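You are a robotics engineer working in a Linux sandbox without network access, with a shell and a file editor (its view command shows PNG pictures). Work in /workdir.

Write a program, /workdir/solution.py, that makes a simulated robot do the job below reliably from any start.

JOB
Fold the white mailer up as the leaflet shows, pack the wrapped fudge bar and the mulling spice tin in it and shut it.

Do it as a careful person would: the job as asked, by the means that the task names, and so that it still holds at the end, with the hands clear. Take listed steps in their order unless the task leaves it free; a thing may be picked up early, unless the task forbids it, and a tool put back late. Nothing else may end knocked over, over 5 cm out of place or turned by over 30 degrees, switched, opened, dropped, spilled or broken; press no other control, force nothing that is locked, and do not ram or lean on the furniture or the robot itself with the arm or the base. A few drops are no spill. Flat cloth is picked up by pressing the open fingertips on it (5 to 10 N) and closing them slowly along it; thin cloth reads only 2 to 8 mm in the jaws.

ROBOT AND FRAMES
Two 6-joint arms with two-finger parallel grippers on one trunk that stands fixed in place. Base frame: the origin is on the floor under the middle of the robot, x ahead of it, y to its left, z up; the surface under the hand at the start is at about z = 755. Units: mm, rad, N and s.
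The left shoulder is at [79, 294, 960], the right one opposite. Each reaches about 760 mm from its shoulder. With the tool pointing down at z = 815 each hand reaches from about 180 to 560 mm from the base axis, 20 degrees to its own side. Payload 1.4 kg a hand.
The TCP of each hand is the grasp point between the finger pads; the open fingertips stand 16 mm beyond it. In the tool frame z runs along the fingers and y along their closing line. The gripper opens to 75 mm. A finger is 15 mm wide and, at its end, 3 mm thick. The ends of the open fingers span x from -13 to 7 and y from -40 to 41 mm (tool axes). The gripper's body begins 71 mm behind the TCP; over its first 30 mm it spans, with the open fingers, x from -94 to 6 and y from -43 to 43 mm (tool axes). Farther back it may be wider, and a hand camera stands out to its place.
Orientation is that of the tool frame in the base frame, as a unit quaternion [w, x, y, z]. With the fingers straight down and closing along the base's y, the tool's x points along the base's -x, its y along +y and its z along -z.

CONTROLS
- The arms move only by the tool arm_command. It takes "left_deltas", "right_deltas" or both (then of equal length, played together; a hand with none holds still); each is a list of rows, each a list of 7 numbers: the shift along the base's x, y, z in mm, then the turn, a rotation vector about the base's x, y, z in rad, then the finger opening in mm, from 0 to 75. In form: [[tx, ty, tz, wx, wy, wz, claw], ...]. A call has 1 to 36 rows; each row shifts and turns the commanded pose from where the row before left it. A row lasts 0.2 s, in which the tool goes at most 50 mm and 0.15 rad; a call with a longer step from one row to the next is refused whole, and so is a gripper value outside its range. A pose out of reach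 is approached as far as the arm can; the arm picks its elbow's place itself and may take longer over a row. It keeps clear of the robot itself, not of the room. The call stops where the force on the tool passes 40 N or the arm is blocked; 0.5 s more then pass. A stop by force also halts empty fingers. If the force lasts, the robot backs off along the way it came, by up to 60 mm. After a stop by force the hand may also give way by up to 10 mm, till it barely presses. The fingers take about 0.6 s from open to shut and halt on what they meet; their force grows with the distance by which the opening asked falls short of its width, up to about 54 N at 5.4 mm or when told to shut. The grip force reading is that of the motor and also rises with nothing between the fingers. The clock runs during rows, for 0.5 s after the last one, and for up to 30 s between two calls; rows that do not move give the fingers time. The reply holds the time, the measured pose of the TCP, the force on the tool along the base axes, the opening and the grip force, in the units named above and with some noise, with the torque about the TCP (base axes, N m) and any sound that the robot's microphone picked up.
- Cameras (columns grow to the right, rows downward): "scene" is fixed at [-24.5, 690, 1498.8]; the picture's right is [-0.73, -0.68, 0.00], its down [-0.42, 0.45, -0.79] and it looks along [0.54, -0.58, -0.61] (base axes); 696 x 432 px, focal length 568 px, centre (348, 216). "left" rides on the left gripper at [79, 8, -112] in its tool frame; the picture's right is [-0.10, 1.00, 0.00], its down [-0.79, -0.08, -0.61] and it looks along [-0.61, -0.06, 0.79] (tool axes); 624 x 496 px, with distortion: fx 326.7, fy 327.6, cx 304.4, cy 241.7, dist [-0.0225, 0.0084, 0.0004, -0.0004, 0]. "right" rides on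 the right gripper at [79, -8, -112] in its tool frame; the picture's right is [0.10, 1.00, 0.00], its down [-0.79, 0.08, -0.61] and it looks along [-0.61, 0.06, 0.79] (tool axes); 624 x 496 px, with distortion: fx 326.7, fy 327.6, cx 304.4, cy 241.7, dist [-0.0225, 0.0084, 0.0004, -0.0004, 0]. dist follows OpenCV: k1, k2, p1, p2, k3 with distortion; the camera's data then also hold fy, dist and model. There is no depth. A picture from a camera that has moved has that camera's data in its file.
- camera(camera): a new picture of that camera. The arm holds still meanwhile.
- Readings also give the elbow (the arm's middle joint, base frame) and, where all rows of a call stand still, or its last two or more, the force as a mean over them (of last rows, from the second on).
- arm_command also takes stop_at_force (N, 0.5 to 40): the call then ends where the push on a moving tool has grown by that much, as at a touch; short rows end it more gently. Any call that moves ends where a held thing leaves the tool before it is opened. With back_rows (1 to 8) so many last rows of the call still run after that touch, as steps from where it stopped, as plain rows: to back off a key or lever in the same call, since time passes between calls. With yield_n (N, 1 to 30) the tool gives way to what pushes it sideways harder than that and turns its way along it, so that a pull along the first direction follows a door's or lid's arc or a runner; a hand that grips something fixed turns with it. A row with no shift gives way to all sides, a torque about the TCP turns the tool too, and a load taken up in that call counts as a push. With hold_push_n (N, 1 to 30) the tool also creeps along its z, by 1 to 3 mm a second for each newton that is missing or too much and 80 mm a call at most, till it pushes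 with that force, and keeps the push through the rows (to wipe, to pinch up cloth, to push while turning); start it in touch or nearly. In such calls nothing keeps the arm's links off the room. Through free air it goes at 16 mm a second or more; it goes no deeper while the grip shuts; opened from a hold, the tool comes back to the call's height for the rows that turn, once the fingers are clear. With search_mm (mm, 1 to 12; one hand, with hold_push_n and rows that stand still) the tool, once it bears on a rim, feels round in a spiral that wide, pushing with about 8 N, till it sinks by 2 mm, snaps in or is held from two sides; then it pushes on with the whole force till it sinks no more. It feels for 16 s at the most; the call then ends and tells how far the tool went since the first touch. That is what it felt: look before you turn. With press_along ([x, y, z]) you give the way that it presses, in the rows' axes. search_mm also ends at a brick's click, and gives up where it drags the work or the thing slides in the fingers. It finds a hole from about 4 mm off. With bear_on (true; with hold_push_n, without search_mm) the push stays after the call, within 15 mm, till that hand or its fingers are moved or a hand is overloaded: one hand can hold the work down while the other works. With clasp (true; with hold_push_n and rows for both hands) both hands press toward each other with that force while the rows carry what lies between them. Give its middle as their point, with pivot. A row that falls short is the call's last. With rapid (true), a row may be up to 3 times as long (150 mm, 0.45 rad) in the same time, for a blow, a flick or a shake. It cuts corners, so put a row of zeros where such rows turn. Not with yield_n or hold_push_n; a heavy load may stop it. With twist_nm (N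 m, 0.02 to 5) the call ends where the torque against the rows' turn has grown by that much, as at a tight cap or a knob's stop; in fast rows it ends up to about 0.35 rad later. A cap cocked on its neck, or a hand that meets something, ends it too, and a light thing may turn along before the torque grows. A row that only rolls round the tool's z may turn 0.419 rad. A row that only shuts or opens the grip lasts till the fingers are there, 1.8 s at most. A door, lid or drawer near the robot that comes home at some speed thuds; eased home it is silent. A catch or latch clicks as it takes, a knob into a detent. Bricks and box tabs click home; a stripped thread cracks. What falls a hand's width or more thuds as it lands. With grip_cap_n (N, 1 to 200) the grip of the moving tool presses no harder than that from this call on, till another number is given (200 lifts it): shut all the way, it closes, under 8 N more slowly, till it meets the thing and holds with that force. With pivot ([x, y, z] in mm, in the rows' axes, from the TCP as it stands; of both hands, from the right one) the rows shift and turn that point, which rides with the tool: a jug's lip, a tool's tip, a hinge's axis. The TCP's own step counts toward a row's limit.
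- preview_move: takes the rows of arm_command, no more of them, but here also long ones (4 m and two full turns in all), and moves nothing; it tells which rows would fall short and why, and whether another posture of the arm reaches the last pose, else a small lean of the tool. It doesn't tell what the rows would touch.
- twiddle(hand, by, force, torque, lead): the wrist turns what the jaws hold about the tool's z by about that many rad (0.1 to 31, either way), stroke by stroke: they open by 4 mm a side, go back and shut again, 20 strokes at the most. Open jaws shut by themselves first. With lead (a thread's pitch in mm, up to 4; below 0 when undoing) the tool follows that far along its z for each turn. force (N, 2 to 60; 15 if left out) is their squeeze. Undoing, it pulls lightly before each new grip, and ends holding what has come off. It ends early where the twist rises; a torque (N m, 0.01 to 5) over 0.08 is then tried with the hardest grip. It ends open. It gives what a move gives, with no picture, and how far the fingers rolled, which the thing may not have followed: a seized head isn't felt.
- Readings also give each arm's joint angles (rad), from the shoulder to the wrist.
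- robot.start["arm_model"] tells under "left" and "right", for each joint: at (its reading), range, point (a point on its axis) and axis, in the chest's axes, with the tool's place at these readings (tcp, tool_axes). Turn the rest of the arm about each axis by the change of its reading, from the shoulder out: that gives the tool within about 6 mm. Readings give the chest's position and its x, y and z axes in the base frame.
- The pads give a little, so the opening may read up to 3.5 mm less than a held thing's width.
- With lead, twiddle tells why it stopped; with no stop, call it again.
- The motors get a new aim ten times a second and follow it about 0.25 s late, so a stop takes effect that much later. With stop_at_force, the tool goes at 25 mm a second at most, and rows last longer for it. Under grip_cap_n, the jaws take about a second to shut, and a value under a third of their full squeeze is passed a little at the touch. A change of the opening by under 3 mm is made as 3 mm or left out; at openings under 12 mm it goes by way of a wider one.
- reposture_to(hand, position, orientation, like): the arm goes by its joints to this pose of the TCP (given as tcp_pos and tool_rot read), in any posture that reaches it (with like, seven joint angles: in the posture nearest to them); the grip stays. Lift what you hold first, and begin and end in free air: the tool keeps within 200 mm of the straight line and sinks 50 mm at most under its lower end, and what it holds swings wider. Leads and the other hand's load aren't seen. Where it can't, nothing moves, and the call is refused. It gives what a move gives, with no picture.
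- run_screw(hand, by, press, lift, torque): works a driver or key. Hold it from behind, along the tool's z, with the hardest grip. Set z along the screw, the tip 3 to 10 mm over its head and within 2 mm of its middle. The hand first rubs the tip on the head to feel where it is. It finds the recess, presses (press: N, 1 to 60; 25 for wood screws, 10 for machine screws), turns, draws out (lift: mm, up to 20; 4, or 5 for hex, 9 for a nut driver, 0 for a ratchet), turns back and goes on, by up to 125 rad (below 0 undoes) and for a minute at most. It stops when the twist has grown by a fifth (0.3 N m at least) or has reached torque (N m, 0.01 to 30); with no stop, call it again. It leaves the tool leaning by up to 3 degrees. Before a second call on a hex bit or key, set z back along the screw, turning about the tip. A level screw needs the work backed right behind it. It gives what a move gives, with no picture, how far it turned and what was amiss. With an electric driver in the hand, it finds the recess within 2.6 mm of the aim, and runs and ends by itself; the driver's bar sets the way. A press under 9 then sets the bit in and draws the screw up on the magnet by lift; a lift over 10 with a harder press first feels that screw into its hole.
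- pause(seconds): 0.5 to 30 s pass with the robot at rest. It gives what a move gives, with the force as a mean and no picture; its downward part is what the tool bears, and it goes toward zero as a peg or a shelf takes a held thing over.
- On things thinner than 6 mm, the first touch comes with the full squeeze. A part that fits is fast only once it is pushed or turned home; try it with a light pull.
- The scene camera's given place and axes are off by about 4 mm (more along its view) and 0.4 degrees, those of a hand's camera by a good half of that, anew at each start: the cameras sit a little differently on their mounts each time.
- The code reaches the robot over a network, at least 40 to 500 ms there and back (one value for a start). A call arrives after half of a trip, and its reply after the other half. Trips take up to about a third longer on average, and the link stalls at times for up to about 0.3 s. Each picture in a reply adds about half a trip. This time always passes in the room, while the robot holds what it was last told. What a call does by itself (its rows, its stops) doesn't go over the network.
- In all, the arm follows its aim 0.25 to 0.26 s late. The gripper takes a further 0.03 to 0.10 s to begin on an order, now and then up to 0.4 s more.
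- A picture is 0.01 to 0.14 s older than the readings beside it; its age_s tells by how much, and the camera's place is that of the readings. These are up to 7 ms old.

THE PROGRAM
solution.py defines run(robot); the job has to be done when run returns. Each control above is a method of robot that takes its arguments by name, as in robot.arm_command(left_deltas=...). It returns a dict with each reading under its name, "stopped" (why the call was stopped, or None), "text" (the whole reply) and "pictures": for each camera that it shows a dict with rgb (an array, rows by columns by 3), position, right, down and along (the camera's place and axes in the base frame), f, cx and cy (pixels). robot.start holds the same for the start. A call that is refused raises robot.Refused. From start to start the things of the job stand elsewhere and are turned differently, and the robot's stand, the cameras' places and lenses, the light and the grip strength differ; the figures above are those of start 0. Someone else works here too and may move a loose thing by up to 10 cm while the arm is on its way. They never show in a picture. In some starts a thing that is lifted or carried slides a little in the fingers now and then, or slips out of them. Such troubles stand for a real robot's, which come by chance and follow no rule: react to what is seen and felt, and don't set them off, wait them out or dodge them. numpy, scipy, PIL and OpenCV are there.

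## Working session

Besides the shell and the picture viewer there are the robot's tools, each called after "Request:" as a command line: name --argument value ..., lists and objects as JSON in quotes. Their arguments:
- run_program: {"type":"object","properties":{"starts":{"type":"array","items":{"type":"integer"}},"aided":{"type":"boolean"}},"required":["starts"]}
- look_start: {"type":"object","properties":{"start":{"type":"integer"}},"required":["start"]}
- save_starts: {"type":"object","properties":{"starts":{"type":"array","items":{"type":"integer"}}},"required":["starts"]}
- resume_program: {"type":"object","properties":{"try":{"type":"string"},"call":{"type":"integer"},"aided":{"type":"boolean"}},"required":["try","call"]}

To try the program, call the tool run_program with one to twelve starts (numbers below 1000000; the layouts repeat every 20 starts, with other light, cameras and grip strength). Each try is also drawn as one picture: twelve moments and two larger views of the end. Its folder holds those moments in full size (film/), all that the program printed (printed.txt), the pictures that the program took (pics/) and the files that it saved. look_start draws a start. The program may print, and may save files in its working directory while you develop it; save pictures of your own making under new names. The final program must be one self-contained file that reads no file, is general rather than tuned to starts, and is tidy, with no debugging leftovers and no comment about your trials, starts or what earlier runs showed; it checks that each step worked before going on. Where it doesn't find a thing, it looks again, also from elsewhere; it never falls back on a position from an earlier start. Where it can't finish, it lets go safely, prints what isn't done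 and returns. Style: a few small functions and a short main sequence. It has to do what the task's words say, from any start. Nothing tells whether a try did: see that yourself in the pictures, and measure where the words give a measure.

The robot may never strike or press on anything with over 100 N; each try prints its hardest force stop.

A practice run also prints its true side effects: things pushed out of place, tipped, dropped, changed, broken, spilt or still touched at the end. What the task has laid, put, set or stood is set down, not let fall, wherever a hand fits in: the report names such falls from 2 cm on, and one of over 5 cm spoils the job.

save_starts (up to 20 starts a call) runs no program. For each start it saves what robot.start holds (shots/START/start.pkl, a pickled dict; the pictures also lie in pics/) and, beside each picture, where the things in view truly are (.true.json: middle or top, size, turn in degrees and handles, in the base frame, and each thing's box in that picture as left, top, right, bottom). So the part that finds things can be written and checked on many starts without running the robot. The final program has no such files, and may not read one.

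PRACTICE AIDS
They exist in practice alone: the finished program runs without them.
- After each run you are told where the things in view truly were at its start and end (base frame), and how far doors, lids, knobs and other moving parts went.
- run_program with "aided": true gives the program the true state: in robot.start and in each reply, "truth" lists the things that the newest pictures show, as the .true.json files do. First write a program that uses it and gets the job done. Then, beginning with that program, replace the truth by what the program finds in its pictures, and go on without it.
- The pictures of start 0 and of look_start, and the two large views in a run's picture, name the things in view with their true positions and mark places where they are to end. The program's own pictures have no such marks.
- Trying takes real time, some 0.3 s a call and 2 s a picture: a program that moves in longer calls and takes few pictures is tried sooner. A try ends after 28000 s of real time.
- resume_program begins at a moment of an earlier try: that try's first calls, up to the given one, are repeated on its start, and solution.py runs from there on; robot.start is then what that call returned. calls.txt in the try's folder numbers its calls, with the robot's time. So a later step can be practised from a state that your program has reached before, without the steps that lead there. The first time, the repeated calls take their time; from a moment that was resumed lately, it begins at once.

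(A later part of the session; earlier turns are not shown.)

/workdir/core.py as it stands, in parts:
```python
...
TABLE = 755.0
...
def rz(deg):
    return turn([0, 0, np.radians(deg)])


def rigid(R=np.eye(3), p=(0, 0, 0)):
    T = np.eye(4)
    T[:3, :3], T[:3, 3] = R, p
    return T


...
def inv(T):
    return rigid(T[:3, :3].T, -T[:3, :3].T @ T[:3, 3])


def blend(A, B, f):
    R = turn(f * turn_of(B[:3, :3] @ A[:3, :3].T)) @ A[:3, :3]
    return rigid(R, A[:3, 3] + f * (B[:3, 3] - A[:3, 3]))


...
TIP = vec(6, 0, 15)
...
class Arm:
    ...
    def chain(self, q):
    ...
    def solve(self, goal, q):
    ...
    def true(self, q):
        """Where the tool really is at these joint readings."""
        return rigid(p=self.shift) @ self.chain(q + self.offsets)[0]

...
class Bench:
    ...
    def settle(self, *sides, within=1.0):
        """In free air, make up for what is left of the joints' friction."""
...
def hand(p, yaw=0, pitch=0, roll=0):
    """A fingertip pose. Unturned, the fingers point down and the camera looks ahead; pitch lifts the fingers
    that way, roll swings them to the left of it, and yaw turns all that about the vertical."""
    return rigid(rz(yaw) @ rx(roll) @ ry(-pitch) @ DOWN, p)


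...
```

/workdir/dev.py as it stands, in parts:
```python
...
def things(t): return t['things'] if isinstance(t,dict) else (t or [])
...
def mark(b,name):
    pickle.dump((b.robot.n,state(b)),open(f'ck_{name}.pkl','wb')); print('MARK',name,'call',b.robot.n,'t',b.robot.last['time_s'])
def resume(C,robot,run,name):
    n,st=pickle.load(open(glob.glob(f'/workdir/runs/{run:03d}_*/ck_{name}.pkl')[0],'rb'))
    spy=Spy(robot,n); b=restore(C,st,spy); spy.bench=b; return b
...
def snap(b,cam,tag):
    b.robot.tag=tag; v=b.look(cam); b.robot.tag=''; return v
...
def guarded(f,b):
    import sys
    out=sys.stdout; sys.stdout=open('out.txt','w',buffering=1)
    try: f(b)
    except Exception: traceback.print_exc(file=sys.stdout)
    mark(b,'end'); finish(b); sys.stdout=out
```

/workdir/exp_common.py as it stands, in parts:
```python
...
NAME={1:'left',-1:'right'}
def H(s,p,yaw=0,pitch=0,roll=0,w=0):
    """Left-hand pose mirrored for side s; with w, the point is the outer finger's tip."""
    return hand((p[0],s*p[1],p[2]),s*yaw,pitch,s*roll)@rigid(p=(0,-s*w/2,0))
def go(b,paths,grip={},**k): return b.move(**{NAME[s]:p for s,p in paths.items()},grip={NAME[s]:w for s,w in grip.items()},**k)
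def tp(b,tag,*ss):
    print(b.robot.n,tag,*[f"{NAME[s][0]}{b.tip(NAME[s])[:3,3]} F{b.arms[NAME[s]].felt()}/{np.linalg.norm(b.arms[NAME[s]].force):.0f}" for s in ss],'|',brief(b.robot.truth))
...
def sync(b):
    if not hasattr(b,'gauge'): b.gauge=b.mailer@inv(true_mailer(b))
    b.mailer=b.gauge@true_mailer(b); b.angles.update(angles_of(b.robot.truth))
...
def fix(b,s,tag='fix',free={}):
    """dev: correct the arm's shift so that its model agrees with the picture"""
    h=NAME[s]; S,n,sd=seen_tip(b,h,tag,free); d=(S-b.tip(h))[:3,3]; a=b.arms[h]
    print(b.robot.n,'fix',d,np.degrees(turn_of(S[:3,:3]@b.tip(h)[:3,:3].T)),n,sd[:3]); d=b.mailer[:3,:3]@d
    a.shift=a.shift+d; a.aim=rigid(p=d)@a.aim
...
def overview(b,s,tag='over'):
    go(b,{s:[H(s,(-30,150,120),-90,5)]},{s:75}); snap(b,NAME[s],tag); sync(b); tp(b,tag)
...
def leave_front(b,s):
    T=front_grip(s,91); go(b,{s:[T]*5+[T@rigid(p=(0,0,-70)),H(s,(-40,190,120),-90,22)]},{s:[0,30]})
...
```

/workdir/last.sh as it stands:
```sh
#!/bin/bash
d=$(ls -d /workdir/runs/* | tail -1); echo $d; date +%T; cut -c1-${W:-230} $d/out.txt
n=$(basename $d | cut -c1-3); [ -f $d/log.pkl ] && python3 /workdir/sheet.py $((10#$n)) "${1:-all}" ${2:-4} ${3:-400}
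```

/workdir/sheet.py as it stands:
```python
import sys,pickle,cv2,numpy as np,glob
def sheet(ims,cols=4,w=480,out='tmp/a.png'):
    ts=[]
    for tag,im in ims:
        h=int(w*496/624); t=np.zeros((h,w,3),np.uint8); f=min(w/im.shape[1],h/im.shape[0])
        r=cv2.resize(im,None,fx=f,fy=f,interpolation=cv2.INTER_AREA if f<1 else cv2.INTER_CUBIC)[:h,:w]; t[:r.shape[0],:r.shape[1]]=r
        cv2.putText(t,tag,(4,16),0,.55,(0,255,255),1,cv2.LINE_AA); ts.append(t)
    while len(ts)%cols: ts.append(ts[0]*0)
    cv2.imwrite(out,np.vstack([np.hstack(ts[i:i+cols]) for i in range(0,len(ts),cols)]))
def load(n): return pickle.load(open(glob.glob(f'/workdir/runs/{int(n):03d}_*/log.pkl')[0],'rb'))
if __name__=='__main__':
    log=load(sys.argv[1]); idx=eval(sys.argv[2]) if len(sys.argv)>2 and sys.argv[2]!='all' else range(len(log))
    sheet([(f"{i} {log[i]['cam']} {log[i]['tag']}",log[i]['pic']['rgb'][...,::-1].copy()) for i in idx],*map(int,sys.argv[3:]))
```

View /workdir/tmp/a.png

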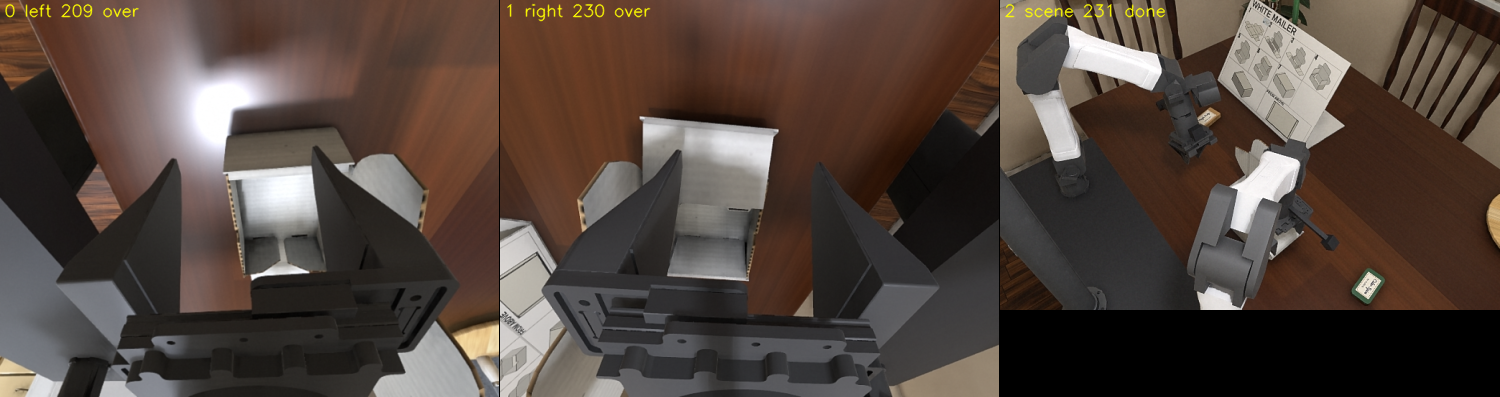

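```bash
cd /workdir; cat runs/045_start1/out.txt | cut -c1-220; cat runs/044_start1/out.txt | cut -c1-220
```

```text
192 under l[  0.4 201.9  22.2] F[-0.3  0.7  0.6]/3 r[-55.3 -43.4  43.2] F[-0.  -0.1 -9.6]/12 | M385,2,1 y4 t0 back=84 front=92 LBE=90 LFE=97 LI=6 LO=12 LT=7 lid=-1 RBE=94 RFE=97 RO=1
193 240 [ 0.  80.4 29.7] l[ 0.1 75.6 32.9] F[ 0.9  1.1 -2.3]/3 | M385,2,0 y4 t0 back=85 front=91 LBE=92 LFE=97 LI=62 LO=89 LT=76 lid=-1 RBE=94 RFE=97 RO=1
MARK u240 call 193 t 424.4
194 16 w16.3 2.1 l[ 0.8 84.7 31.4] F[-1.   0.2  2.1]/2 | M385,2,0 y4 t0 back=85 front=91 LBE=89 LFE=90 LI=95 LO=89 LT=74 lid=-1 RBE=94 RFE=97 RO=1
195 12 w12.9 7.9 l[ 0.6 84.7 31. ] F[ 1.8 -0.8 -3.7]/6 | M385,2,0 y4 t0 back=85 front=91 LBE=90 LFE=90 LI=102 LO=90 LT=71 lid=-1 RBE=94 RFE=97 RO=1
196 cap3 w8.8 6.5 l[ 0.5 85.9 30.7] F[ 1.6 -1.  -3.6]/6 | M386,2,0 y4 t0 back=85 front=91 LBE=90 LFE=90 LI=110 LO=90 LT=70 lid=-1 RBE=94 RFE=97 RO=1
  TEXT 197 heard: click, click 
197 down6 w9.4 4.9 l[-0.9 86.4 22. ] F[ 0.9 -0.5 -7.9]/7 | M386,2,0 y4 t0 back=88 front=91 LBE=90 LFE=90 LI=100 LO=90 LT=80 lid=-1 RBE=94 RFE=97 RO=1
198 cap10 w9.3 9.3 l[ 0.8 86.5 23.7] F[-1.3 -0.1  1.8]/2 | M386,2,0 y4 t0 back=88 front=91 LBE=90 LFE=90 LI=100 LO=90 LT=80 lid=-1 RBE=94 RFE=97 RO=1
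199 down18 w9.4 10.5 l[-6.6 86.7 11.9] F[ -1.3   0.7 -14. ]/14 | M386,2,0 y4 t0 back=88 front=91 LBE=90 LFE=90 LI=99 LO=90 LT=82 lid=-1 RBE=94 RFE=97 RO=1
202 cap50 w8.5 51.9 l[-1.2 87.1 15.7] F[-1.3  0.2  2.8]/4 | M386,2,1 y4 t0 back=88 front=91 LBE=90 LFE=90 LI=99 LO=90 LT=82 lid=-1 RBE=94 RFE=97 RO=1
203 14 w13.5 0.1 l[-1.1 87.  15.8] F[-1.2  0.2  2.7]/1 | M386,2,0 y4 t0 back=88 front=91 LBE=90 LFE=90 LI=98 LO=90 LT=81 lid=-1 RBE=94 RFE=97 RO=1
204 24 w23.5 0.0 l[-0.9 86.9 16. ] F[-1.2  0.1  2.6]/2 | M386,2,0 y4 t0 back=88 front=91 LBE=90 LFE=90 LI=98 LO=90 LT=81 lid=-1 RBE=94 RFE=97 RO=1
MARK end call 205 t 440.6
192 tilted r[-52.1 -50.7  50.8] F[-0.5  0.5 -2. ]/3 | M388,1,13 y4 t8 back=84 front=91 LFE=97 lid=-1 RBE=94 RFE=97 RO=8
194 under l[  3.7 202.1  23.5] F[-0.5  0.2  0.2]/2 r[-54.4 -43.5  43.4] F[ 0.1  0.2 -9.8]/13 | M387,2,1 y4 t0 back=84 front=92 LBE=90 LFE=97 LI=6 LO=12 LT=7 lid=-1 RBE=94 RFE=97 RO=1
195 60 [  0.  161.4  90.4] l[  4.6 160.1  94.6] F[ 0.4 -1.3 -0.3]/3 | M387,2,1 y4 t1 back=84 front=92 LBE=90 LFE=97 LI=8 LO=47 LT=9 RBE=94 RFE=97 RO=1
196 120 [  0.   67.4 109.4] l[ -0.3  67.4 108.8] F[-0.3 -0.8 -0.3]/4 | M387,2,0 y4 t0 back=84 front=92 LBE=92 LFE=97 LI=13 LO=91 LT=15 lid=-1 RBE=94 RFE=97 RO=1
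198 150 [ 0.  57.4 90.8] l[-0.2 54.  92.3] F[-0.  -0.2 -1.6]/3 | M387,2,0 y4 t0 back=84 front=92 LFE=97 LI=13 LO=91 LT=44 lid=-1 RBE=94 RFE=97 RO=1
199 180 [ 0.  70.9 70.5] l[ 0.2 63.7 71.1] F[ 0.1  1.2 -1.7]/4 | M387,2,0 y4 t0 back=84 front=92 LFE=97 LI=18 LO=90 LT=66 lid=-1 RBE=94 RFE=97 RO=1
201 210 [ 0.  72.9 47.2] l[ 0.7 67.8 48.8] F[ 0.3  1.5 -2.3]/3 | M387,2,0 y4 t0 back=84 front=91 LFE=97 LI=38 LO=89 LT=73 lid=-1 RBE=94 RFE=97 RO=1
202 240 [ 0.  80.4 29.7] l[ 2.6 74.1 35. ] F[ 1.2  0.7 -3.2]/4 | M387,2,0 y4 t0 back=84 front=91 LFE=97 LI=58 LO=88 LT=77 lid=-1 RBE=94 RFE=97 RO=1
  STOP 204 stopped in row 4 (left hand): the held thing left the tool; the commanded pose is now the measured one
204 270 [ 4.3 85.  30.1] l[ 4.3 85.  30.1] F[0. 0. 0.]/1 | M387,2,1 y4 t0 back=84 front=91 LFE=90 LI=106 LO=90 LT=69 lid=-1 RBE=94 RFE=97 RO=1
206 squeezed 8.8 l[ 4.1 85.1 30.1] F[-0.1 -0.1 -0.1]/2 | M387,1,1 y4 t0 back=84 front=91 LFE=90 LI=111 LO=90 LT=69 lid=-1 RBE=94 RFE=97 RO=1
208 off l[  5.1  81.5 108.6] F[-0.4  0.9  1.3]/2 | M387,2,1 y4 t0 back=82 front=91 LFE=90 LI=61 LO=51 LT=41 lid=-1 RBE=94 RFE=97 RO=1
210 over | M387,2,1 y4 t0 back=82 front=91 LBE=88 LFE=90 LI=61 LO=51 LT=41 RBE=94 RFE=97 RO=1
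MARK end call 210 t 443.7
```

```bash
cd /workdir; cat >> exp_common.py <<'EOF'
def seat(b,s):
    h=NAME[s]
    def T(z,y=85.3): return H(s,(0,y,z),0,30)
    def log(t): tp(b,f'{t} w{b.arms[h].width} {b.robot.last[h+"_finger_force"]}',s)
    go(b,{s:[T(38,83),T(38,84.5),T(38)]},{s:[30,22,15]}); log('15')
    go(b,{s:[T(38)]*3},{s:0},grip_cap_n=15); log('cap15')
    for k in range(3):
        go(b,{s:[T(36)]*3},{s:0},grip_cap_n=4+3*k); log('cap4')
        go(b,{s:[(T(22),(0,0,-8-3*k))]},step=2); log('dragged')
        if 'click' in b.robot.last['text']: break
    go(b,{s:[T(24)]*4+[T(100)]},{s:[0,30]},grip_cap_n=200); tp(b,'off',s)
EOF
cat > solution.py <<'EOF'
import sys; sys.path.insert(0,'/workdir')
from exp_common import *
def main(b):
    seat(b,-1)
    go(b,{-1:[H(-1,(-30,190,120),-90,22)]})
    leave_front(b,1)
    overview(b,-1); snap(b,'scene','done')
def run(robot): guarded(main,resume(C,robot,46,'u240'))
EOF
```

```text
(no output)
```

Request:
resume_program --try "046_start1" --call 222 --aided true

```text
start 1: the program ran to its end; ended at 509 s after 14 calls; force stops 0; side effects: none; picture: runs/047_start1/film.png
truly, at the start (base frame, mm): white mailer middle [325.0, 80.0, 756.0], turned -90.0 degrees; wrapped fudge bar middle [493.0, 380.0, 764.0], turned 13.0 degrees; white mailer inside top [329.0, 80.0, 758.0], turned -90.0 degrees; mulling spice tin middle [490.0, -304.0, 764.0], turned -168.0 degrees; white mailer left inner wall middle [325.0, 266.0, 756.0], turned to 0.0 degrees (shut 90.0, open 0.0); white mailer left wall top middle [325.0, 233.0, 756.0], turned to 0.0 degrees (shut 90.0, open 0.0); white mailer right inner wall middle [325.0, -106.0, 756.0], turned to 0.0 degrees (shut 90.0, open 0.0); white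 mailer left front ear middle [242.0, 189.0, 756.0], turned to -0.0 degrees (shut 90.0, open 0.0); white mailer left outer wall middle [325.0, 199.0, 756.0], turned to -0.0 degrees (shut 90.0, open 0.0); white mailer right wall top middle [325.0, -73.0, 756.0], turned to 0.0 degrees (shut 90.0, open 0.0); white mailer left back ear middle [408.0, 189.0, 756.0], turned to 0.0 degrees (shut 90.0, open 0.0); white mailer right outer wall middle [325.0, -39.0, 756.0], turned to -0.0 degrees (shut 90.0, open 0.0)
truly, at the end (base frame, mm): white mailer middle [384.0, -1.0, 756.0], turned -87.0 degrees; wrapped fudge bar middle [493.0, 380.0, 764.0], turned 13.0 degrees; white mailer inside top [388.0, 0.0, 758.0], turned -87.0 degrees; mulling spice tin middle [490.0, -304.0, 764.0], turned -168.0 degrees; white mailer right wall top middle [389.0, -86.0, 818.0], turned to 78.3 degrees (shut 90.0, open 0.0); white mailer right lid wing middle [449.0, -97.0, 870.0], turned to -0.9 degrees (shut 90.0, open 0.0); white mailer right outer wall middle [389.0, -89.0, 787.0], turned to 89.7 degrees (shut 90.0, open 0.0); white mailer right inner wall middle [389.0, -82.0, 789.0], turned to 100.8 degrees (shut 90.0, open 0.0); white mailer right back ear middle [420.0, -84.0, 786.0], turned to 89.5 degrees (shut 90.0, open 0.0); white mailer left wall top middle [379.0, 84.0, 818.0], turned to 80.6 degrees (shut 90.0, open 0.0); white mailer left lid wing middle [437.0, 102.0, 870.0], turned to 0.0 degrees (shut 90.0, open 0.0); white mailer left front ear middle [350.0, 83.0, 785.0], turned to 89.5 degrees (shut 90.0, open 0.0); white mailer left outer wall middle [379.0, 88.0, 787.0], turned to 89.6 degrees (shut 90.0, open 0.0); white mailer left inner wall middle [380.0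, 81.0, 789.0], turned to 98.6 degrees (shut 90.0, open 0.0); white mailer left back ear middle [411.0, 86.0, 786.0], turned to 89.5 degrees (shut 90.0, open 0.0); white mailer lid middle [443.0, 3.0, 870.0], turned to -0.9 degrees (shut 90.0, open 0.0)
truly, parts that move: white mailer left inner wall turns from 90 (shut) to 0 (open) degrees: 0 at the start, 0 to 98.6 on the way, 98.6 at the end; white mailer left wall top turns from 90 (shut) to 0 (open) degrees: 0 at the start, 0 to 80.7 on the way, 80.6 at the end; white mailer right inner wall turns from 90 (shut) to 0 (open) degrees: 0 at the start, 0 to 101 on the way, 100.8 at the end; white mailer left front ear turns from 90 (shut) to 0 (open) degrees: -0 at the start, -0 to 89.5 on the way, 89.5 at the end; white mailer left outer wall turns from 90 (shut) to 0 (open) degrees: -0 at the start, -0 to 89.6 on the way, 89.6 at the end; white mailer right wall top turns from 90 (shut) to 0 (open) degrees: 0 at the start, 0 to 91.4 on the way, 78.3 at the end; white mailer left back ear turns from 90 (shut) to 0 (open) degrees: 0 at the start, 0 to 89.5 on the way, 89.5 at the end; white mailer right outer wall turns from 90 (shut) to 0 (open) degrees: -0 at the start, -0 to 89.7 on the way, 89.7 at the end
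```

```bash
cd /workdir; ./last.sh all 2 500
```

```text
/workdir/runs/047_start1
22:20:45
223 15 w16.5 9.4 r[  1.8 -82.6  37.4] F[-1.4 -1.7  2.3]/3 | M386,4,1 y4 t0 back=88 front=91 LBE=90 LFE=90 LI=99 LO=90 LT=81 RBE=90 RFE=89 RI=72 RO=89 RT=91
224 cap15 w16.3 14.0 r[  1.7 -82.6  37.4] F[-1.2 -1.6  2.1]/4 | M386,4,1 y4 t0 back=88 front=91 LBE=90 LFE=90 LI=99 LO=90 LT=81 RBE=90 RFE=89 RI=72 RO=89 RT=91
225 cap4 w16.6 6.4 r[  1.5 -82.6  37. ] F[-0.7 -1.4  1. ]/3 | M386,4,0 y4 t0 back=88 front=91 LBE=90 LFE=90 LI=99 LO=90 LT=81 RBE=90 RFE=89 RI=72 RO=89 RT=91
226 dragged w19.5 6.4 r[  2.5 -81.6  27.5] F[ 0.5 -0.7 -9.9]/12 | M386,4,0 y4 t0 back=88 front=91 LBE=90 LFE=90 LI=99 LO=90 LT=81 RBE=90 RFE=89 RI=72 RO=89 RT=91
227 cap4 w19.3 5.9 r[  1.1 -83.8  30.3] F[-2.2 -1.6  5. ]/6 | M385,2,1 y3 t1 back=88 front=91 LBE=90 LFE=90 LI=99 LO=90 LT=81 RBE=90 RFE=89 RI=73 RO=89 RT=90 RW=-1
228 dragged w19.7 7.4 r[ -1.  -84.   25.3] F[  0.9  -0.6 -12.8]/14 | M385,2,0 y3 t0 back=88 front=91 LBE=90 LFE=90 LI=99 LO=90 LT=81 RBE=90 RFE=89 RI=73 RO=89 RT=90 RW=-1
229 cap4 w18.7 7.0 r[ -0.8 -84.9  29.2] F[-2.6 -1.8  5.5]/6 | M384,0,1 y3 t1 back=88 front=91 LBE=90 LFE=90 LI=99 LO=90 LT=81 RBE=90 RFE=89 RI=78 RO=89 RT=87 RW=-1
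230 dragged w19.3 9.9 r[ -3.5 -85.7  22.6] F[  0.5  -0.7 -14.7]/17 | M383,0,0 y2 t0 back=88 front=91 LBE=90 LFE=90 LI=99 LO=90 LT=81 RBE=90 RFE=89 RI=79 RO=89 RT=87 RW=-1
231 off r[  3.  -88.1 102.6] F[-0.8 -0.3 -0.2]/2 | M383,-1,0 y3 t0 back=88 front=91 LBE=90 LFE=90 LI=99 LO=90 LT=81 lid=-1 RBE=90 RFE=90 RI=101 RO=90 RT=78 RW=-1
235 over | M384,-1,0 y3 t0 back=88 front=91 LBE=90 LFE=90 LI=99 LO=90 LT=81 RBE=90 RFE=90 RI=101 RO=90 RT=78 RW=-1
MARK end call 236 t 507.9
```

View /workdir/tmp/a.png

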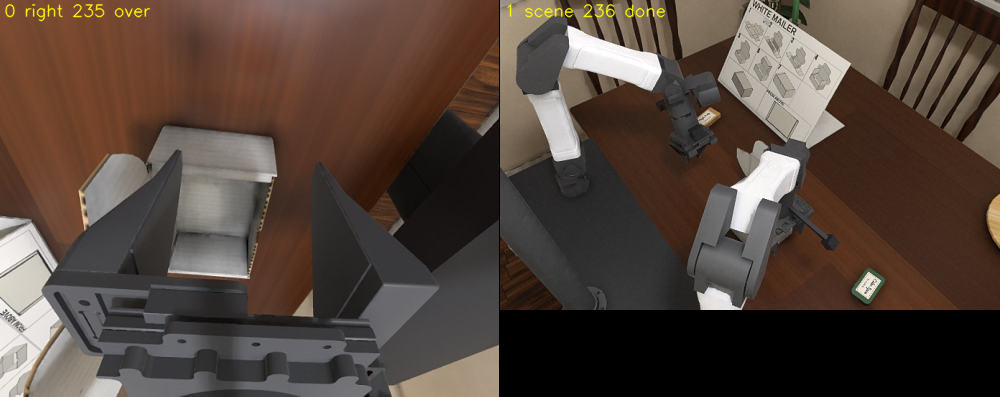

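```bash
cd /workdir; tail -16 runs/047_start1/calls.txt | cut -c1-250; cat runs/047_start1/printed.txt | head; grep -n -i click runs/04[567]_start1/*.txt | cut -c1-200; python3 - <<'EOF'
import sys; sys.path.insert(0,'/workdir')
from sheet import load
import json
l=load(47)
t=l[0]['truth']
from dev import things
for x in things(t):
    print(json.dumps(x)[:420])
EOF
```

```text
221 472.0 s arm_command
222 479.6 s arm_command
223 482.1 s arm_command
224 483.4 s arm_command
225 484.7 s arm_command
226 487.4 s arm_command
227 489.1 s arm_command
228 491.2 s arm_command
229 493.7 s arm_command
230 495.9 s arm_command
231 499.2 s arm_command
232 502.9 s arm_command
233 506.6 s arm_command
234 507.9 s arm_command
235 508.2 s camera
236 508.6 s camera
runs/045_start1/out.txt:7:  TEXT 197 heard: click, click 
{"name": "white mailer", "centre": [384.0, -1.0, 756.0], "size": [176.0, 108.0, 3.0], "yaw": -87.0, "tilt": 0, "foot_top_z": [755.0, 758.0]}
{"name": "wrapped fudge bar", "centre": [493.0, 380.0, 764.0], "size": [92.0, 46.0, 18.0], "yaw": 13.0, "tilt": 0, "foot_top_z": [755.0, 773.0]}
{"name": "white mailer inside", "top": [388.0, 0.0, 758.0], "size": [132.0, 81.0], "yaw": -87.0}
{"name": "mulling spice tin", "centre": [490.0, -304.0, 764.0], "size": [81.0, 49.0, 18.0], "yaw": -168.0, "tilt": 0, "foot_top_z": [755.0, 773.0]}
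{"name": "white mailer right wall top", "centre": [389.0, -86.0, 818.0], "moves": "turns", "axis": [-1.0, -0.06, 0.0], "pivot": [389.0, -89.0, 818.0], "now": 78.3, "shut_open": [90.0, 0.0]}
{"name": "white mailer right lid wing", "centre": [449.0, -97.0, 870.0], "handles": [[451.0, -118.0, 881.0]], "moves": "turns", "axis": [-0.05, 0.0, -1.0], "pivot": [447.0, -74.0, 868.0], "now": -0.9, "shut_open": [90.0, 0.0]}
{"name": "white mailer right outer wall", "centre": [389.0, -89.0, 787.0], "moves": "turns", "axis": [-1.0, -0.06, 0.0], "pivot": [389.0, -89.0, 756.0], "now": 89.7, "shut_open": [90.0, 0.0]}
{"name": "white mailer right front ear", "centre": [359.0, -87.0, 785.0], "handles": [[377.0, -86.0, 781.0]], "moves": "turns", "axis": [0.02, 0.0, 1.0], "pivot": [336.0, -88.0, 788.0], "now": 89.5, "shut_open": [90.0, 0.0]}
{"name": "white mailer right inner wall", "centre": [389.0, -82.0, 789.0], "handles": [[389.0, -82.0, 767.0]], "moves": "turns", "axis": [-1.0, -0.06, 0.0], "pivot": [389.0, -83.0, 819.0], "now": 100.8, "shut_open": [90.0, 0.0]}
{"name": "white mailer right back ear", "centre": [420.0, -84.0, 786.0], "handles": [[402.0, -85.0, 783.0]], "moves": "turns", "axis": [-0.04, 0.0, -1.0], "pivot": [444.0, -82.0, 788.0], "now": 89.5, "shut_open": [90.0, 0.0]}
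{"name": "white mailer left wall top", "centre": [379.0, 84.0, 818.0], "moves": "turns", "axis": [1.0, 0.06, 0.0], "pivot": [379.0, 88.0, 818.0], "now": 80.6, "shut_open": [90.0, 0.0]}
{"name": "white mailer left lid wing", "centre": [437.0, 102.0, 870.0], "handles": [[437.0, 123.0, 881.0]], "moves": "turns", "axis": [0.05, 0.0, 1.0], "pivot": [439.0, 79.0, 868.0], "now": 0.0, "shut_open": [90.0, 0.0]}
{"name": "white mailer left front ear", "centre": [350.0, 83.0, 785.0], "handles": [[368.0, 84.0, 781.0]], "moves": "turns", "axis": [-0.02, 0.0, -1.0], "pivot": [326.0, 81.0, 788.0], "now": 89.5, "shut_open": [90.0, 0.0]}
{"name": "white mailer left outer wall", "centre": [379.0, 88.0, 787.0], "moves": "turns", "axis": [1.0, 0.06, 0.0], "pivot": [379.0, 87.0, 756.0], "now": 89.6, "shut_open": [90.0, 0.0]}
{"name": "white mailer left inner wall", "centre": [380.0, 81.0, 789.0], "handles": [[380.0, 80.0, 766.0]], "moves": "turns", "axis": [1.0, 0.06, 0.0], "pivot": [380.0, 81.0, 819.0], "now": 98.6, "shut_open": [90.0, 0.0]}
{"name": "white mailer left back ear", "centre": [411.0, 86.0, 786.0], "handles": [[392.0, 85.0, 783.0]], "moves": "turns", "axis": [0.04, 0.0, 1.0], "pivot": [434.0, 87.0, 788.0], "now": 89.5, "shut_open": [90.0, 0.0]}
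```

```bash
cd /workdir; cat >> exp_common.py <<'EOF'
def seat(b,s):
    h=NAME[s]
    def T(z,y=85.3): return H(s,(0,y,z),0,30)
    def log(t): tp(b,f'{t} w{b.arms[h].width} {b.robot.last[h+"_finger_force"]}',s)
    go(b,{s:[T(32,82),T(36,84),T(40),T(43)]},{s:[30,22,15,8]},step=2); log('8')
    go(b,{s:[T(43)]*2},{s:0}); log('shut')
    for k in range(3):
        go(b,{s:[T(40)]*3},{s:0},grip_cap_n=4+3*k); log('cap4')
        go(b,{s:[(T(26),(0,0,-8-3*k))]},step=2); log('dragged')
        if 'click' in b.robot.last['text']: break
    go(b,{s:[T(28)]*4+[T(100)]},{s:30},grip_cap_n=200); tp(b,'off',s)
EOF
cat > solution.py <<'EOF'
import sys; sys.path.insert(0,'/workdir')
from exp_common import *
def main(b):
    seat(b,-1)
    go(b,{-1:[H(-1,(-30,190,120),-90,22)]})
    leave_front(b,1)
    overview(b,-1); 
    go(b,{-1:[H(-1,(60,280,110),0,0)],1:[H(1,(130,350,110),0,0)]},{1:75,-1:75}); snap(b,'left','fudge'); snap(b,'right','tin')
def run(robot): guarded(main,resume(C,robot,46,'u240'))
EOF
```

```text
(no output)
```

Request:
resume_program --try "046_start1" --call 222 --aided true

```text
start 1: the program ran to its end; ended at 503 s after 12 calls; force stops 0; side effects: none; picture: runs/048_start1/film.png
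truly, at the start (base frame, mm): white mailer middle [325.0, 80.0, 756.0], turned -90.0 degrees; wrapped fudge bar middle [493.0, 380.0, 764.0], turned 13.0 degrees; white mailer inside top [329.0, 80.0, 758.0], turned -90.0 degrees; mulling spice tin middle [490.0, -304.0, 764.0], turned -168.0 degrees; white mailer left inner wall middle [325.0, 266.0, 756.0], turned to 0.0 degrees (shut 90.0, open 0.0); white mailer left wall top middle [325.0, 233.0, 756.0], turned to 0.0 degrees (shut 90.0, open 0.0); white mailer right inner wall middle [325.0, -106.0, 756.0], turned to 0.0 degrees (shut 90.0, open 0.0); white mailer left front ear middle [242.0, 189.0, 756.0], turned to -0.0 degrees (shut 90.0, open 0.0); white mailer left outer wall middle [325.0, 199.0, 756.0], turned to -0.0 degrees (shut 90.0, open 0.0); white mailer right wall top middle [325.0, -73.0, 756.0], turned to 0.0 degrees (shut 90.0, open 0.0); white mailer left back ear middle [408.0, 189.0, 756.0], turned to 0.0 degrees (shut 90.0, open 0.0); white mailer right outer wall middle [325.0, -39.0, 756.0], turned to -0.0 degrees (shut 90.0, open 0.0)
truly, at the end (base frame, mm): white mailer middle [386.0, 3.0, 756.0], turned -86.0 degrees; wrapped fudge bar middle [493.0, 380.0, 764.0], turned 13.0 degrees; white mailer inside top [390.0, 4.0, 758.0], turned -86.0 degrees; mulling spice tin middle [490.0, -304.0, 764.0], turned -168.0 degrees; white mailer right lid wing middle [449.0, -92.0, 870.0], turned to 0.1 degrees (shut 90.0, open 0.0); white mailer right wall top middle [392.0, -82.0, 818.0], turned to 80.5 degrees (shut 90.0, open 0.0); white mailer right outer wall middle [392.0, -85.0, 787.0], turned to 89.6 degrees (shut 90.0, open 0.0); leaflet middle [731.0, 310.0, 888.0], turned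 -90.0 degrees; white mailer left lid wing middle [435.0, 106.0, 870.0], turned to 0.0 degrees (shut 90.0, open 0.0); white mailer lid middle [442.0, 7.0, 870.0], turned to -0.7 degrees (shut 90.0, open 0.0); white mailer tuck flap middle [449.0, 8.0, 949.0], turned to -10.6 degrees (shut 90.0, open 0.0); white mailer back wall middle [441.0, 7.0, 787.0], turned to 89.4 degrees (shut 90.0, open 0.0); white mailer left wall top middle [381.0, 88.0, 818.0], turned to 80.6 degrees (shut 90.0, open 0.0); white mailer left outer wall middle [380.0, 92.0, 787.0], turned to 89.6 degrees (shut 90.0, open 0.0); white mailer left inner wall middle [381.0, 85.0, 789.0], turned to 98.7 degrees (shut 90.0, open 0.0); white mailer front wall middle [333.0, 0.0, 787.0], turned to 91.1 degrees (shut 90.0, open 0.0)
truly, parts that move: white mailer left inner wall turns from 90 (shut) to 0 (open) degrees: 0 at the start, 0 to 98.7 on the way, 98.7 at the end; white mailer left wall top turns from 90 (shut) to 0 (open) degrees: 0 at the start, 0 to 80.7 on the way, 80.6 at the end; white mailer right inner wall turns from 90 (shut) to 0 (open) degrees: 0 at the start, 0 to 109.2 on the way, 98.8 at the end; white mailer left front ear turns from 90 (shut) to 0 (open) degrees: -0 at the start, -0 to 89.5 on the way, 89.5 at the end; white mailer left outer wall turns from 90 (shut) to 0 (open) degrees: -0 at the start, -0 to 89.6 on the way, 89.6 at the end; white mailer right wall top turns from 90 (shut) to 0 (open) degrees: 0 at the start, 0 to 86.5 on the way, 80.5 at the end; white mailer left back ear turns from 90 (shut) to 0 (open) degrees: 0 at the start, 0 to 89.5 on the way, 89.5 at the end; white mailer right outer wall turns from 90 (shut) to 0 (open) degrees: -0 at the start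, -0 to 89.9 on the way, 89.6 at the end
```

```bash
cd /workdir; ./last.sh all 3 500
```

```text
/workdir/runs/048_start1
22:23:32
223 8 w9.4 20.5 r[  1.2 -84.7  39.4] F[-1.7 -1.5  3.6]/5 | M386,4,1 y4 t0 back=89 front=91 LBE=90 LI=99 LO=90 LT=81 RBE=90 RFE=90 RI=109 RO=90 RT=70
224 shut w9.0 52.6 r[  0.4 -85.6  39.4] F[-1.7 -1.3  3.4]/6 | M386,3,1 y3 t0 back=89 front=91 LBE=90 LI=99 LO=90 LT=81 RBE=90 RFE=90 RI=109 RO=90 RT=70
225 cap4 w9.5 7.8 r[  0.2 -85.5  38.2] F[-1.2 -1.   2.1]/1 | M386,3,1 y3 t0 back=89 front=91 LBE=90 LI=99 LO=90 LT=81 RBE=90 RFE=90 RI=109 RO=90 RT=69
  TEXT 226 heard: click, click 
226 dragged w9.9 6.5 r[  0.5 -87.   25.7] F[-0.9 -0.7 -6.9]/9 | M386,3,0 y3 t0 back=89 front=91 LBE=90 LI=99 LO=90 LT=81 RBE=90 RFE=90 RI=100 RO=90 RT=81
227 off r[  1.4 -87.6 101.9] F[-0.6 -0.4 -0.2]/2 | M386,3,1 y3 t0 back=89 front=91 LBE=90 LI=99 LO=90 LT=81 lid=-1 RBE=90 RFE=90 RI=99 RO=90 RT=80
231 over | M386,3,0 y4 t0 back=89 front=91 LBE=90 LFE=90 LI=99 LO=90 LT=81 RBE=90 RFE=90 RI=99 RO=90 RT=80
MARK end call 234 t 502.6
```

View /workdir/tmp/a.png

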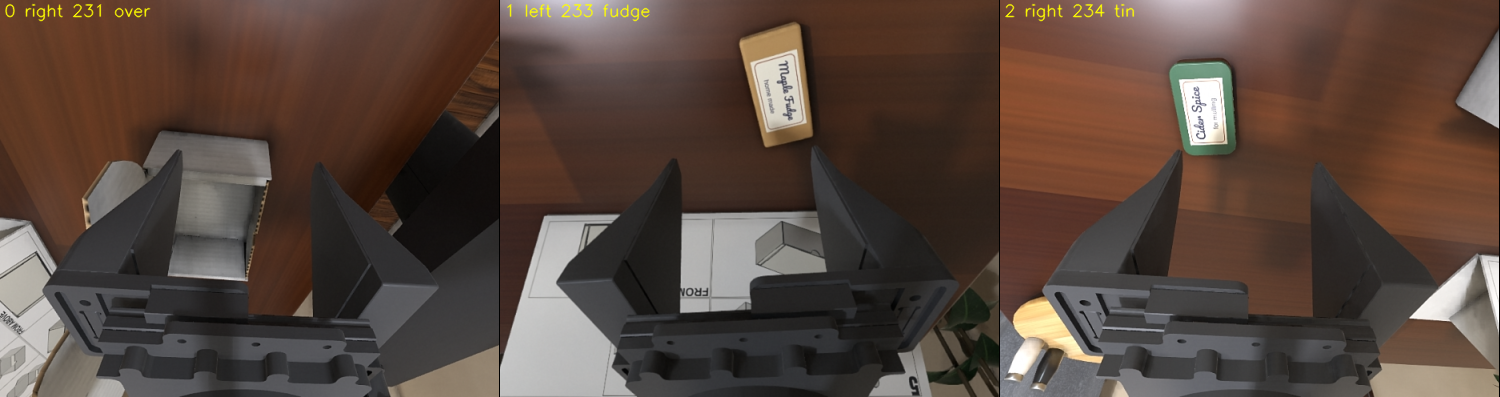

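```bash
cd /workdir; cat tmp/lay2.py | head -30; cat > tmp/t2.py <<'EOF'
import sys; sys.path.insert(0,'/workdir')
from exp_common import *
from plan import *
import json,glob
def margin(side,T):
    a=ARMS[side]; q=np.array([0,.4,1.6,1.,1.57,0.]); cur=a.chain(q)[0]; g=T@rigid(p=-TIP)
    try:
        for f in np.linspace(0,1,9)[1:]: q=a.solve(blend(cur,g,f),q)
    except Stuck: return -99
    m=np.degrees(np.minimum(q-a.limits[:,0],a.limits[:,1]-q)); return f'{m.min():.0f}(J{m.argmin()+1})'
for n in range(20):
    T={}
    for f in glob.glob(f'shots/{n}/pics/*.true.json'):
        for x in things(json.load(open(f))): T[x['name']]=x
    out=[]
    for name,side in(('wrapped fudge bar','left'),('mulling spice tin','right')):
        if name not in T: continue
        c,y=T[name]['centre'],T[name]['yaw']; y=(y+90)%180-90
        o=y-180*np.sign(y)
        out.append(f"{name[-5:]} {c[0]:.0f},{c[1]:.0f} y{y:.0f}: "+' | '.join(' '.join(str(margin(side,hand((c[0],c[1],757+z),yy,p))) for p,z in((30,0),(30,80),(0,0))) for yy in(y,o)))
    print(n,*out,sep='   ')
EOF
python3 tmp/t2.py
```

```text
import sys; sys.path.insert(0,'/workdir')
from plan import *
import json,glob
flat=np.vstack([c[:,:2] for c in CLOUD.values()])
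def rect(t):
    c=np.array(t['centre'][:2]); R=rz(t['yaw'])[:2,:2]; return c,R,np.array(t['size'][:2])/2
def d(P,r):
    q=np.abs((P-r[0])@r[1])-r[2]; return np.linalg.norm(np.maximum(q,0),axis=1).min()
for n in range(20):
    T={}
    for f in glob.glob(f'shots/{n}/pics/*.true.json'):
        for t in json.load(open(f))['things']: T[t['name']]=t
    m=np.array(T['white mailer']['centre'][:2]); it=[rect(T[k]) for k in('wrapped fudge bar','mulling spice tin') if k in T]
    ok=[]
    for y in range(-90,140,10):
        c=min(d(flat+m+f*(np.array([310,y])-m),r) for r in it for f in(.25,.5,.75,1))
        ends=np.array([(310+x,y+s*yy) for s in(1,-1) for x,yy in((0,235),(0,255))])
        c2=min(d(ends,r) for r in it)
        if c>12 and c2>15: ok.append(y)
    print(n,m,[(r[0]-m,round(np.degrees(np.arctan2(r[1][1,0],r[1][0,0])))) for r in it],min(ok),max(ok))
0   e bar 578,450 y44: 63(J2) 50(J4) -99 | -99 -99 -99   e tin 589,-282 y-66: 36(J4) 21(J4) -99 | -99 -99 11(J6)
1   e bar 493,380 y13: 63(J3) 69(J3) 30(J4) | -99 -99 -99   e tin 490,-304 y12: 61(J3) 67(J3) 33(J4) | -99 -99 -99
2   e bar 381,311 y21: 33(J3) 40(J3) 52(J4) | -99 -99 -99   e tin 403,-379 y86: 9(J6) 9(J6) 27(J6) | 29(J6) 29(J6) 45(J6)
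3   e bar 454,312 y-7: 51(J3) 57(J3) 40(J4) | -99 -99 -99   e tin 457,-337 y82: 23(J6) 23(J6) 38(J6) | 17(J6) 17(J6) 33(J6)
4   e bar 534,345 y-58: 52(J4) 38(J4) 27(J4) | -7(J6) -99 7(J6)   e tin 528,-298 y85: 27(J6) 21(J4) 33(J4) | 15(J6) 11(J4) 29(J6)
5   e bar 511,474 y87: 49(J4) 35(J4) 25(J4) | -5(J6) -99 10(J6)   e tin 544,-192 y-44: 54(J4) 40(J4) 17(J4) | -99 -99 -0(J6)
6   e bar 445,435 y-35: 62(J6) 53(J4) 41(J4) | -17(J6) -17(J6) -2(J6)   e tin 476,-184 y85: 45(J6) 40(J4) 38(J4) | -2(J6) -2(J6) 14(J6)
7   e bar 521,329 y1: 70(J3) 67(J4) 23(J4) | -99 -99 -99   e tin 544,-294 y88: 25(J6) 15(J4) 30(J4) | 19(J6) 9(J4) 31(J4)
8   e bar 434,368 y-12: 48(J3) 55(J3) 43(J4) | -99 -99 -99   e tin 404,-239 y87: 34(J6) 34(J6) 49(J6) | 5(J6) 5(J6) 23(J6)
9   e bar 388,474 y20: 45(J3) 51(J3) 44(J4) | -99 -99 -99   e tin 479,-289 y77: 37(J6) 37(J4) 42(J4) | 5(J6) 5(J6) 20(J6)
10   e bar 585,492 y-29: 45(J4) 30(J4) -99 | -99 -99 -9(J6)
11   e bar 428,413 y25: 48(J3) 54(J3) 42(J4) | -99 -99 -99   e tin 401,-192 y86: 44(J6) 44(J6) 50(J4) | -4(J6) -4(J6) 14(J6)
12   e bar 466,458 y-39: 55(J6) 46(J4) 36(J4) | -11(J6) -11(J6) 4(J6)   e tin 513,-240 y-71: 34(J6) 29(J4) 35(J4) | 8(J6) 8(J6) 23(J6)
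13   e bar 556,348 y-9: 73(J2) 61(J4) -99 | -99 -99 -99   e tin 565,-311 y84: 25(J4) 10(J4) 23(J4) | 14(J4) -6(J4) 26(J4)
14   e bar 508,504 y87: 50(J4) 36(J4) 21(J4) | -99 -99 6(J6)
15   e bar 384,406 y-44: 50(J3) 51(J6) 52(J4) | -10(J6) -10(J6) 8(J6)   e tin 430,-225 y-83: 15(J6) 15(J6) 31(J6) | 25(J6) 25(J6) 40(J6)
16   e bar 478,421 y41: 64(J3) 66(J4) 32(J4) | -99 -99 -99   e tin 537,-223 y-66: 39(J6) 27(J4) 27(J4) | 5(J6) -5(J4) 19(J6)
17   e bar 461,478 y-77: 9(J6) 9(J6) 24(J6) | 33(J6) 31(J4) 39(J4)   e tin 527,-219 y63: 61(J4) 46(J4) 25(J4) | -99 -99 -4(J6)
18   e bar 369,288 y62: 43(J3) 48(J6) 56(J4) | -9(J6) -9(J6) 11(J6)   e tin 405,-413 y-88: 43(J6) 43(J6) 50(J4) | -2(J6) -2(J6) 16(J6)
19   e bar 408,457 y16: 47(J3) 53(J3) 42(J4) | -99 -99 -99   e tin 486,-292 y-70: 43(J6) 39(J4) 40(J4) | -0(J6) -0(J6) 16(J6)
```

```bash
cd /workdir; cat >> exp_common.py <<'EOF'
ITEM={1:'wrapped fudge bar',-1:'mulling spice tin'}
def item_pose(b,s):
    t=[x for x in things(b.robot.truth) if x['name']==ITEM[s]][0]
    return inv(b.mailer)@b.gauge@rigid(rz((t['yaw']+90)%180-90),(*t['centre'][:2],TABLE)),t
def pack(b,s):
    h=NAME[s]; I,t=item_pose(b,s); w=t['size'][1]; G=hand((-2,0,1),0,30)
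    def up(z): return rigid(p=(0,0,z))
    def log(k): tp(b,f'{k} w{b.arms[h].width} {b.robot.last[h+"_finger_force"]} {[(x["centre"],x["yaw"],x["tilt"]) for x in things(b.robot.truth) if x["name"]==ITEM[s]]}',s)
    go(b,{s:[I@G@rigid(p=(0,0,-70))]},{s:75}); b.settle(h); snap(b,h,'pre')
    go(b,{s:[I@up(25)@G]}); b.settle(h); snap(b,h,'pre2')
    go(b,{s:[I@G,(I@G,(0,0,-2))]},step=8); log('down')
    go(b,{s:[(I@G,(0,0,-1))]*5},{s:0},grip_cap_n=5); log('gripped')
    P=rigid(p=(1.5,s*30,3))
    go(b,{s:[I@up(30)@G,I@up(110)@G,up(100)@P@rigid(p=(-20,0,0))@G,up(75)@P@G]},step=25); b.settle(h); fix(b,s); log('over')
    go(b,{s:[up(40)@P@G]},step=10); b.settle(h); snap(b,h,'in')
    go(b,{s:[up(5)@P@G,(P@G,(0,0,-2))]},step=6); log('placed')
    go(b,{s:[P@G]*4},{s:w+7},grip_cap_n=200); log('open')
    go(b,{s:[up(25)@P@G,up(100)@P@rigid(p=(-20,0,0))@G]},step=12); snap(b,h,'after'); log('after')
    go(b,{s:[H(s,(-30,190,120),-90,22)]})
EOF
cat > solution.py <<'EOF'
import sys; sys.path.insert(0,'/workdir')
from exp_common import *
def main(b):
    snap(b,'left','x'); sync(b)
    pack(b,1); mark(b,'fudge')
    snap(b,'right','x')
    pack(b,-1)
    overview(b,1)
def run(robot): guarded(main,resume(C,robot,48,'end'))
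EOF
sed -i "s/snap(b,'left','x'); sync(b)/go(b,{1:[H(1,(30,260,130),-30,0)]}); snap(b,'left','x'); sync(b)/" solution.py
```

```text
(no output)
```

Request:
resume_program --try "048_start1" --call 234 --aided true

```text
start 1: the program ran to its end; ended at 577 s after 54 calls; force stops 0; side effects: gift fudge was dropped, not set down; wrapped fudge bar was let fall 5 cm into its place; picture: runs/049_start1/film.png
truly, at the start (base frame, mm): white mailer middle [325.0, 80.0, 756.0], turned -90.0 degrees; wrapped fudge bar middle [493.0, 380.0, 764.0], turned 13.0 degrees; white mailer inside top [329.0, 80.0, 758.0], turned -90.0 degrees; mulling spice tin middle [490.0, -304.0, 764.0], turned -168.0 degrees; white mailer left inner wall middle [325.0, 266.0, 756.0], turned to 0.0 degrees (shut 90.0, open 0.0); white mailer left wall top middle [325.0, 233.0, 756.0], turned to 0.0 degrees (shut 90.0, open 0.0); white mailer right inner wall middle [325.0, -106.0, 756.0], turned to 0.0 degrees (shut 90.0, open 0.0); white mailer left front ear middle [242.0, 189.0, 756.0], turned to -0.0 degrees (shut 90.0, open 0.0); white mailer left outer wall middle [325.0, 199.0, 756.0], turned to -0.0 degrees (shut 90.0, open 0.0); white mailer right wall top middle [325.0, -73.0, 756.0], turned to 0.0 degrees (shut 90.0, open 0.0); white mailer left back ear middle [408.0, 189.0, 756.0], turned to 0.0 degrees (shut 90.0, open 0.0); white mailer right outer wall middle [325.0, -39.0, 756.0], turned to -0.0 degrees (shut 90.0, open 0.0)
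truly, at the end (base frame, mm): white mailer middle [386.0, 123.0, 756.0], turned -93.0 degrees; wrapped fudge bar middle [393.0, 168.0, 767.0], turned -5.0 degrees; white mailer inside top [390.0, 123.0, 758.0], turned -93.0 degrees; mulling spice tin middle [379.0, -23.0, 764.0], turned -174.0 degrees; white mailer lid middle [442.0, 120.0, 870.0], turned to -1.5 degrees (shut 90.0, open 0.0); white mailer front wall middle [333.0, 126.0, 787.0], turned to 90.6 degrees (shut 90.0, open 0.0); white mailer left wall top middle [391.0, 208.0, 817.0], turned to 93.7 degrees (shut 90.0, open 0.0); white mailer tuck flap middle [450.0, 120.0, 948.0], turned to -10.6 degrees (shut 90.0, open 0.0); white mailer left front ear middle [361.0, 210.0, 785.0], turned to 89.5 degrees (shut 90.0, open 0.0); white mailer right wall top middle [382.0, 38.0, 818.0], turned to 80.5 degrees (shut 90.0, open 0.0); white mailer left inner wall middle [390.0, 204.0, 787.0], turned to 85.6 degrees (shut 90.0, open 0.0); white mailer left lid wing middle [447.0, 219.0, 870.0], turned to 2.2 degrees (shut 90.0, open 0.0); white mailer back wall middle [440.0, 120.0, 787.0], turned to 89.5 degrees (shut 90.0, open 0.0); white mailer right front ear middle [352.0, 40.0, 785.0], turned to 89.5 degrees (shut 90.0, open 0.0); white mailer right inner wall middle [382.0, 42.0, 789.0], turned to 98.8 degrees (shut 90.0, open 0.0); white mailer right outer wall middle [382.0, 35.0, 787.0], turned to 89.6 degrees (shut 90.0, open 0.0)
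truly, parts that move: white mailer left inner wall turns from 90 (shut) to 0 (open) degrees: 0 at the start, 0 to 98.7 on the way, 85.6 at the end; white mailer left wall top turns from 90 (shut) to 0 (open) degrees: 0 at the start, 0 to 94.4 on the way, 93.7 at the end; white mailer right inner wall turns from 90 (shut) to 0 (open) degrees: 0 at the start, 0 to 109.2 on the way, 98.8 at the end; white mailer left front ear turns from 90 (shut) to 0 (open) degrees: -0 at the start, -0 to 89.5 on the way, 89.5 at the end; white mailer left outer wall turns from 90 (shut) to 0 (open) degrees: -0 at the start, -0 to 90.4 on the way, 89.6 at the end; white mailer right wall top turns from 90 (shut) to 0 (open) degrees: 0 at the start, 0 to 86.5 on the way, 80.5 at the end; white mailer left back ear turns from 90 (shut) to 0 (open) degrees: 0 at the start, 0 to 89.5 on the way, 89.5 at the end; white mailer right outer wall turns from 90 (shut) to 0 (open) degrees: -0 at the start, -0 to 89.9 on the way, 89.6 at the end
```

```bash
cd /workdir; W=170 ./last.sh all 4 390
```

```text
/workdir/runs/049_start1
22:28:55
247 down w74.6 0.1 [([493.0, 380.0, 764.0], 13.0, 0)] l[127.4 366.9  -1.4] F[ 0.   0.  -1.5]/3 | M386,3,0 y4 t0 back=89 flap=-11 front=91 LI=99 lid=-1 RBE=90 RFE=90 RI=99
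248 gripped w52.6 0.1 [([494.0, 375.0, 764.0], 13.0, 0)] l[128.5 367.8  -0.3] F[ 0.3 -0.2 -1. ]/1 | M386,3,0 y4 t0 back=89 flap=-11 front=91 LI=99 lid=-1 RBE=90 RFE=90 RI
251 fix [-0.6  1.1 -1.2] [-0.8 -0.   0.9] 15 [1.8 1.3 1.9]
251 over w45.9 5.6 [([386.0, 28.0, 840.0], 4.0, 1)] l[-1.1 30.5 78. ] F[ 0.2 -0.  -0.1]/2 | M387,-32,0 y-2 t0 back=90 flap=-11 front=91 LI=99 LO=90 LT=81 LW=2 RFE=90 RI=9
257 placed w46.2 6.9 [([409.0, 18.0, 826.0], 4.0, 10)] l[19.1 19.  54. ] F[  8.7  -4.8 -23.4]/35 | M411,-39,0 y-1 t0 back=90 flap=-11 front=91 LI=86 LO=90 LT=94 LW=2 RFE=
258 open w53.2 0.1 [([412.0, 24.0, 767.0], -9.0, 0)] l[18.9 18.1 21.7] F[-0.5 -0.3 -4.2]/5 | M403,-24,0 y-6 t0 back=90 front=91 LI=86 LO=90 LT=94 LW=2 RBE=90 RFE=90 RI=99
260 after w53.2 0.1 [([408.0, 31.0, 767.0], -9.0, 0)] l[-20.9  26.7 101.5] F[-0.4  0.7  1.5]/3 | M399,-17,0 y-6 t0 back=90 flap=-11 front=91 LI=86 LO=90 LT=94 LW=2 RFE=90
MARK fudge call 261 t 541.0
270 down w74.5 0.2 [([490.0, -304.0, 764.0], -168.0, 0)] r[  77.1 -313.6   -0.9] F[ 0.   0.1 -1.6]/4 | M399,-17,0 y-6 t0 back=89 front=91 LI=86 LO=90 LT=94 LW=2 RBE=90 RF
271 gripped w53.4 0.2 [([490.0, -304.0, 764.0], -168.0, 0)] r[  80.2 -311.8    1.1] F[-0.1 -0.3 -1. ]/3 | M399,-17,0 y-6 t0 back=89 front=91 LI=86 LO=90 LT=94 LW=2 RBE=90
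276 fix [ 1.3 -7.1 -3.4] [-1.4  0.2 -0.1] 8 [3.5 1.9 2.6]
276 over w49.0 7.9 [([387.0, -25.0, 845.0], -176.0, 0)] r[  2.5 -35.7  80.8] F[ 0.5  0.1 -1.9]/3 | M376,130,1 y-10 t0 back=90 front=91 LI=86 LO=90 LT=94 LW=2 lid=-1 RBE=9
282 placed w49.1 5.2 [([378.0, -26.0, 764.0], -176.0, 0)] r[ -7.7 -34.9  -0.4] F[ 0.3  0.1 -1.2]/4 | M385,123,0 y-3 t0 back=89 front=91 LI=86 LO=90 LT=94 LW=2 lid=-2 RBE=
283 open w56.1 0.3 [([378.0, -25.0, 764.0], -176.0, 0)] r[ -2.6 -30.9   3.6] F[ 0.1  0.  -0.1]/1 | M386,123,0 y-3 t0 back=89 front=91 LI=86 LO=90 LT=94 LW=2 lid=-2 RBE=90
285 after w56.1 0.0 [([379.0, -23.0, 764.0], -174.0, 0)] r[-20.8 -28.8 107.9] F[ 0.4 -0.3 -1.5]/2 | M386,123,0 y-3 t0 back=89 front=91 LI=86 LO=90 LT=94 LW=2 lid=-2 RBE=9
288 over | M386,123,0 y-3 t0 back=90 flap=-11 front=91 LBE=90 LI=86 LO=90 LT=94 LW=2 lid=-2 RFE=90 RI=99 RT=80
MARK end call 288 t 576.7
```

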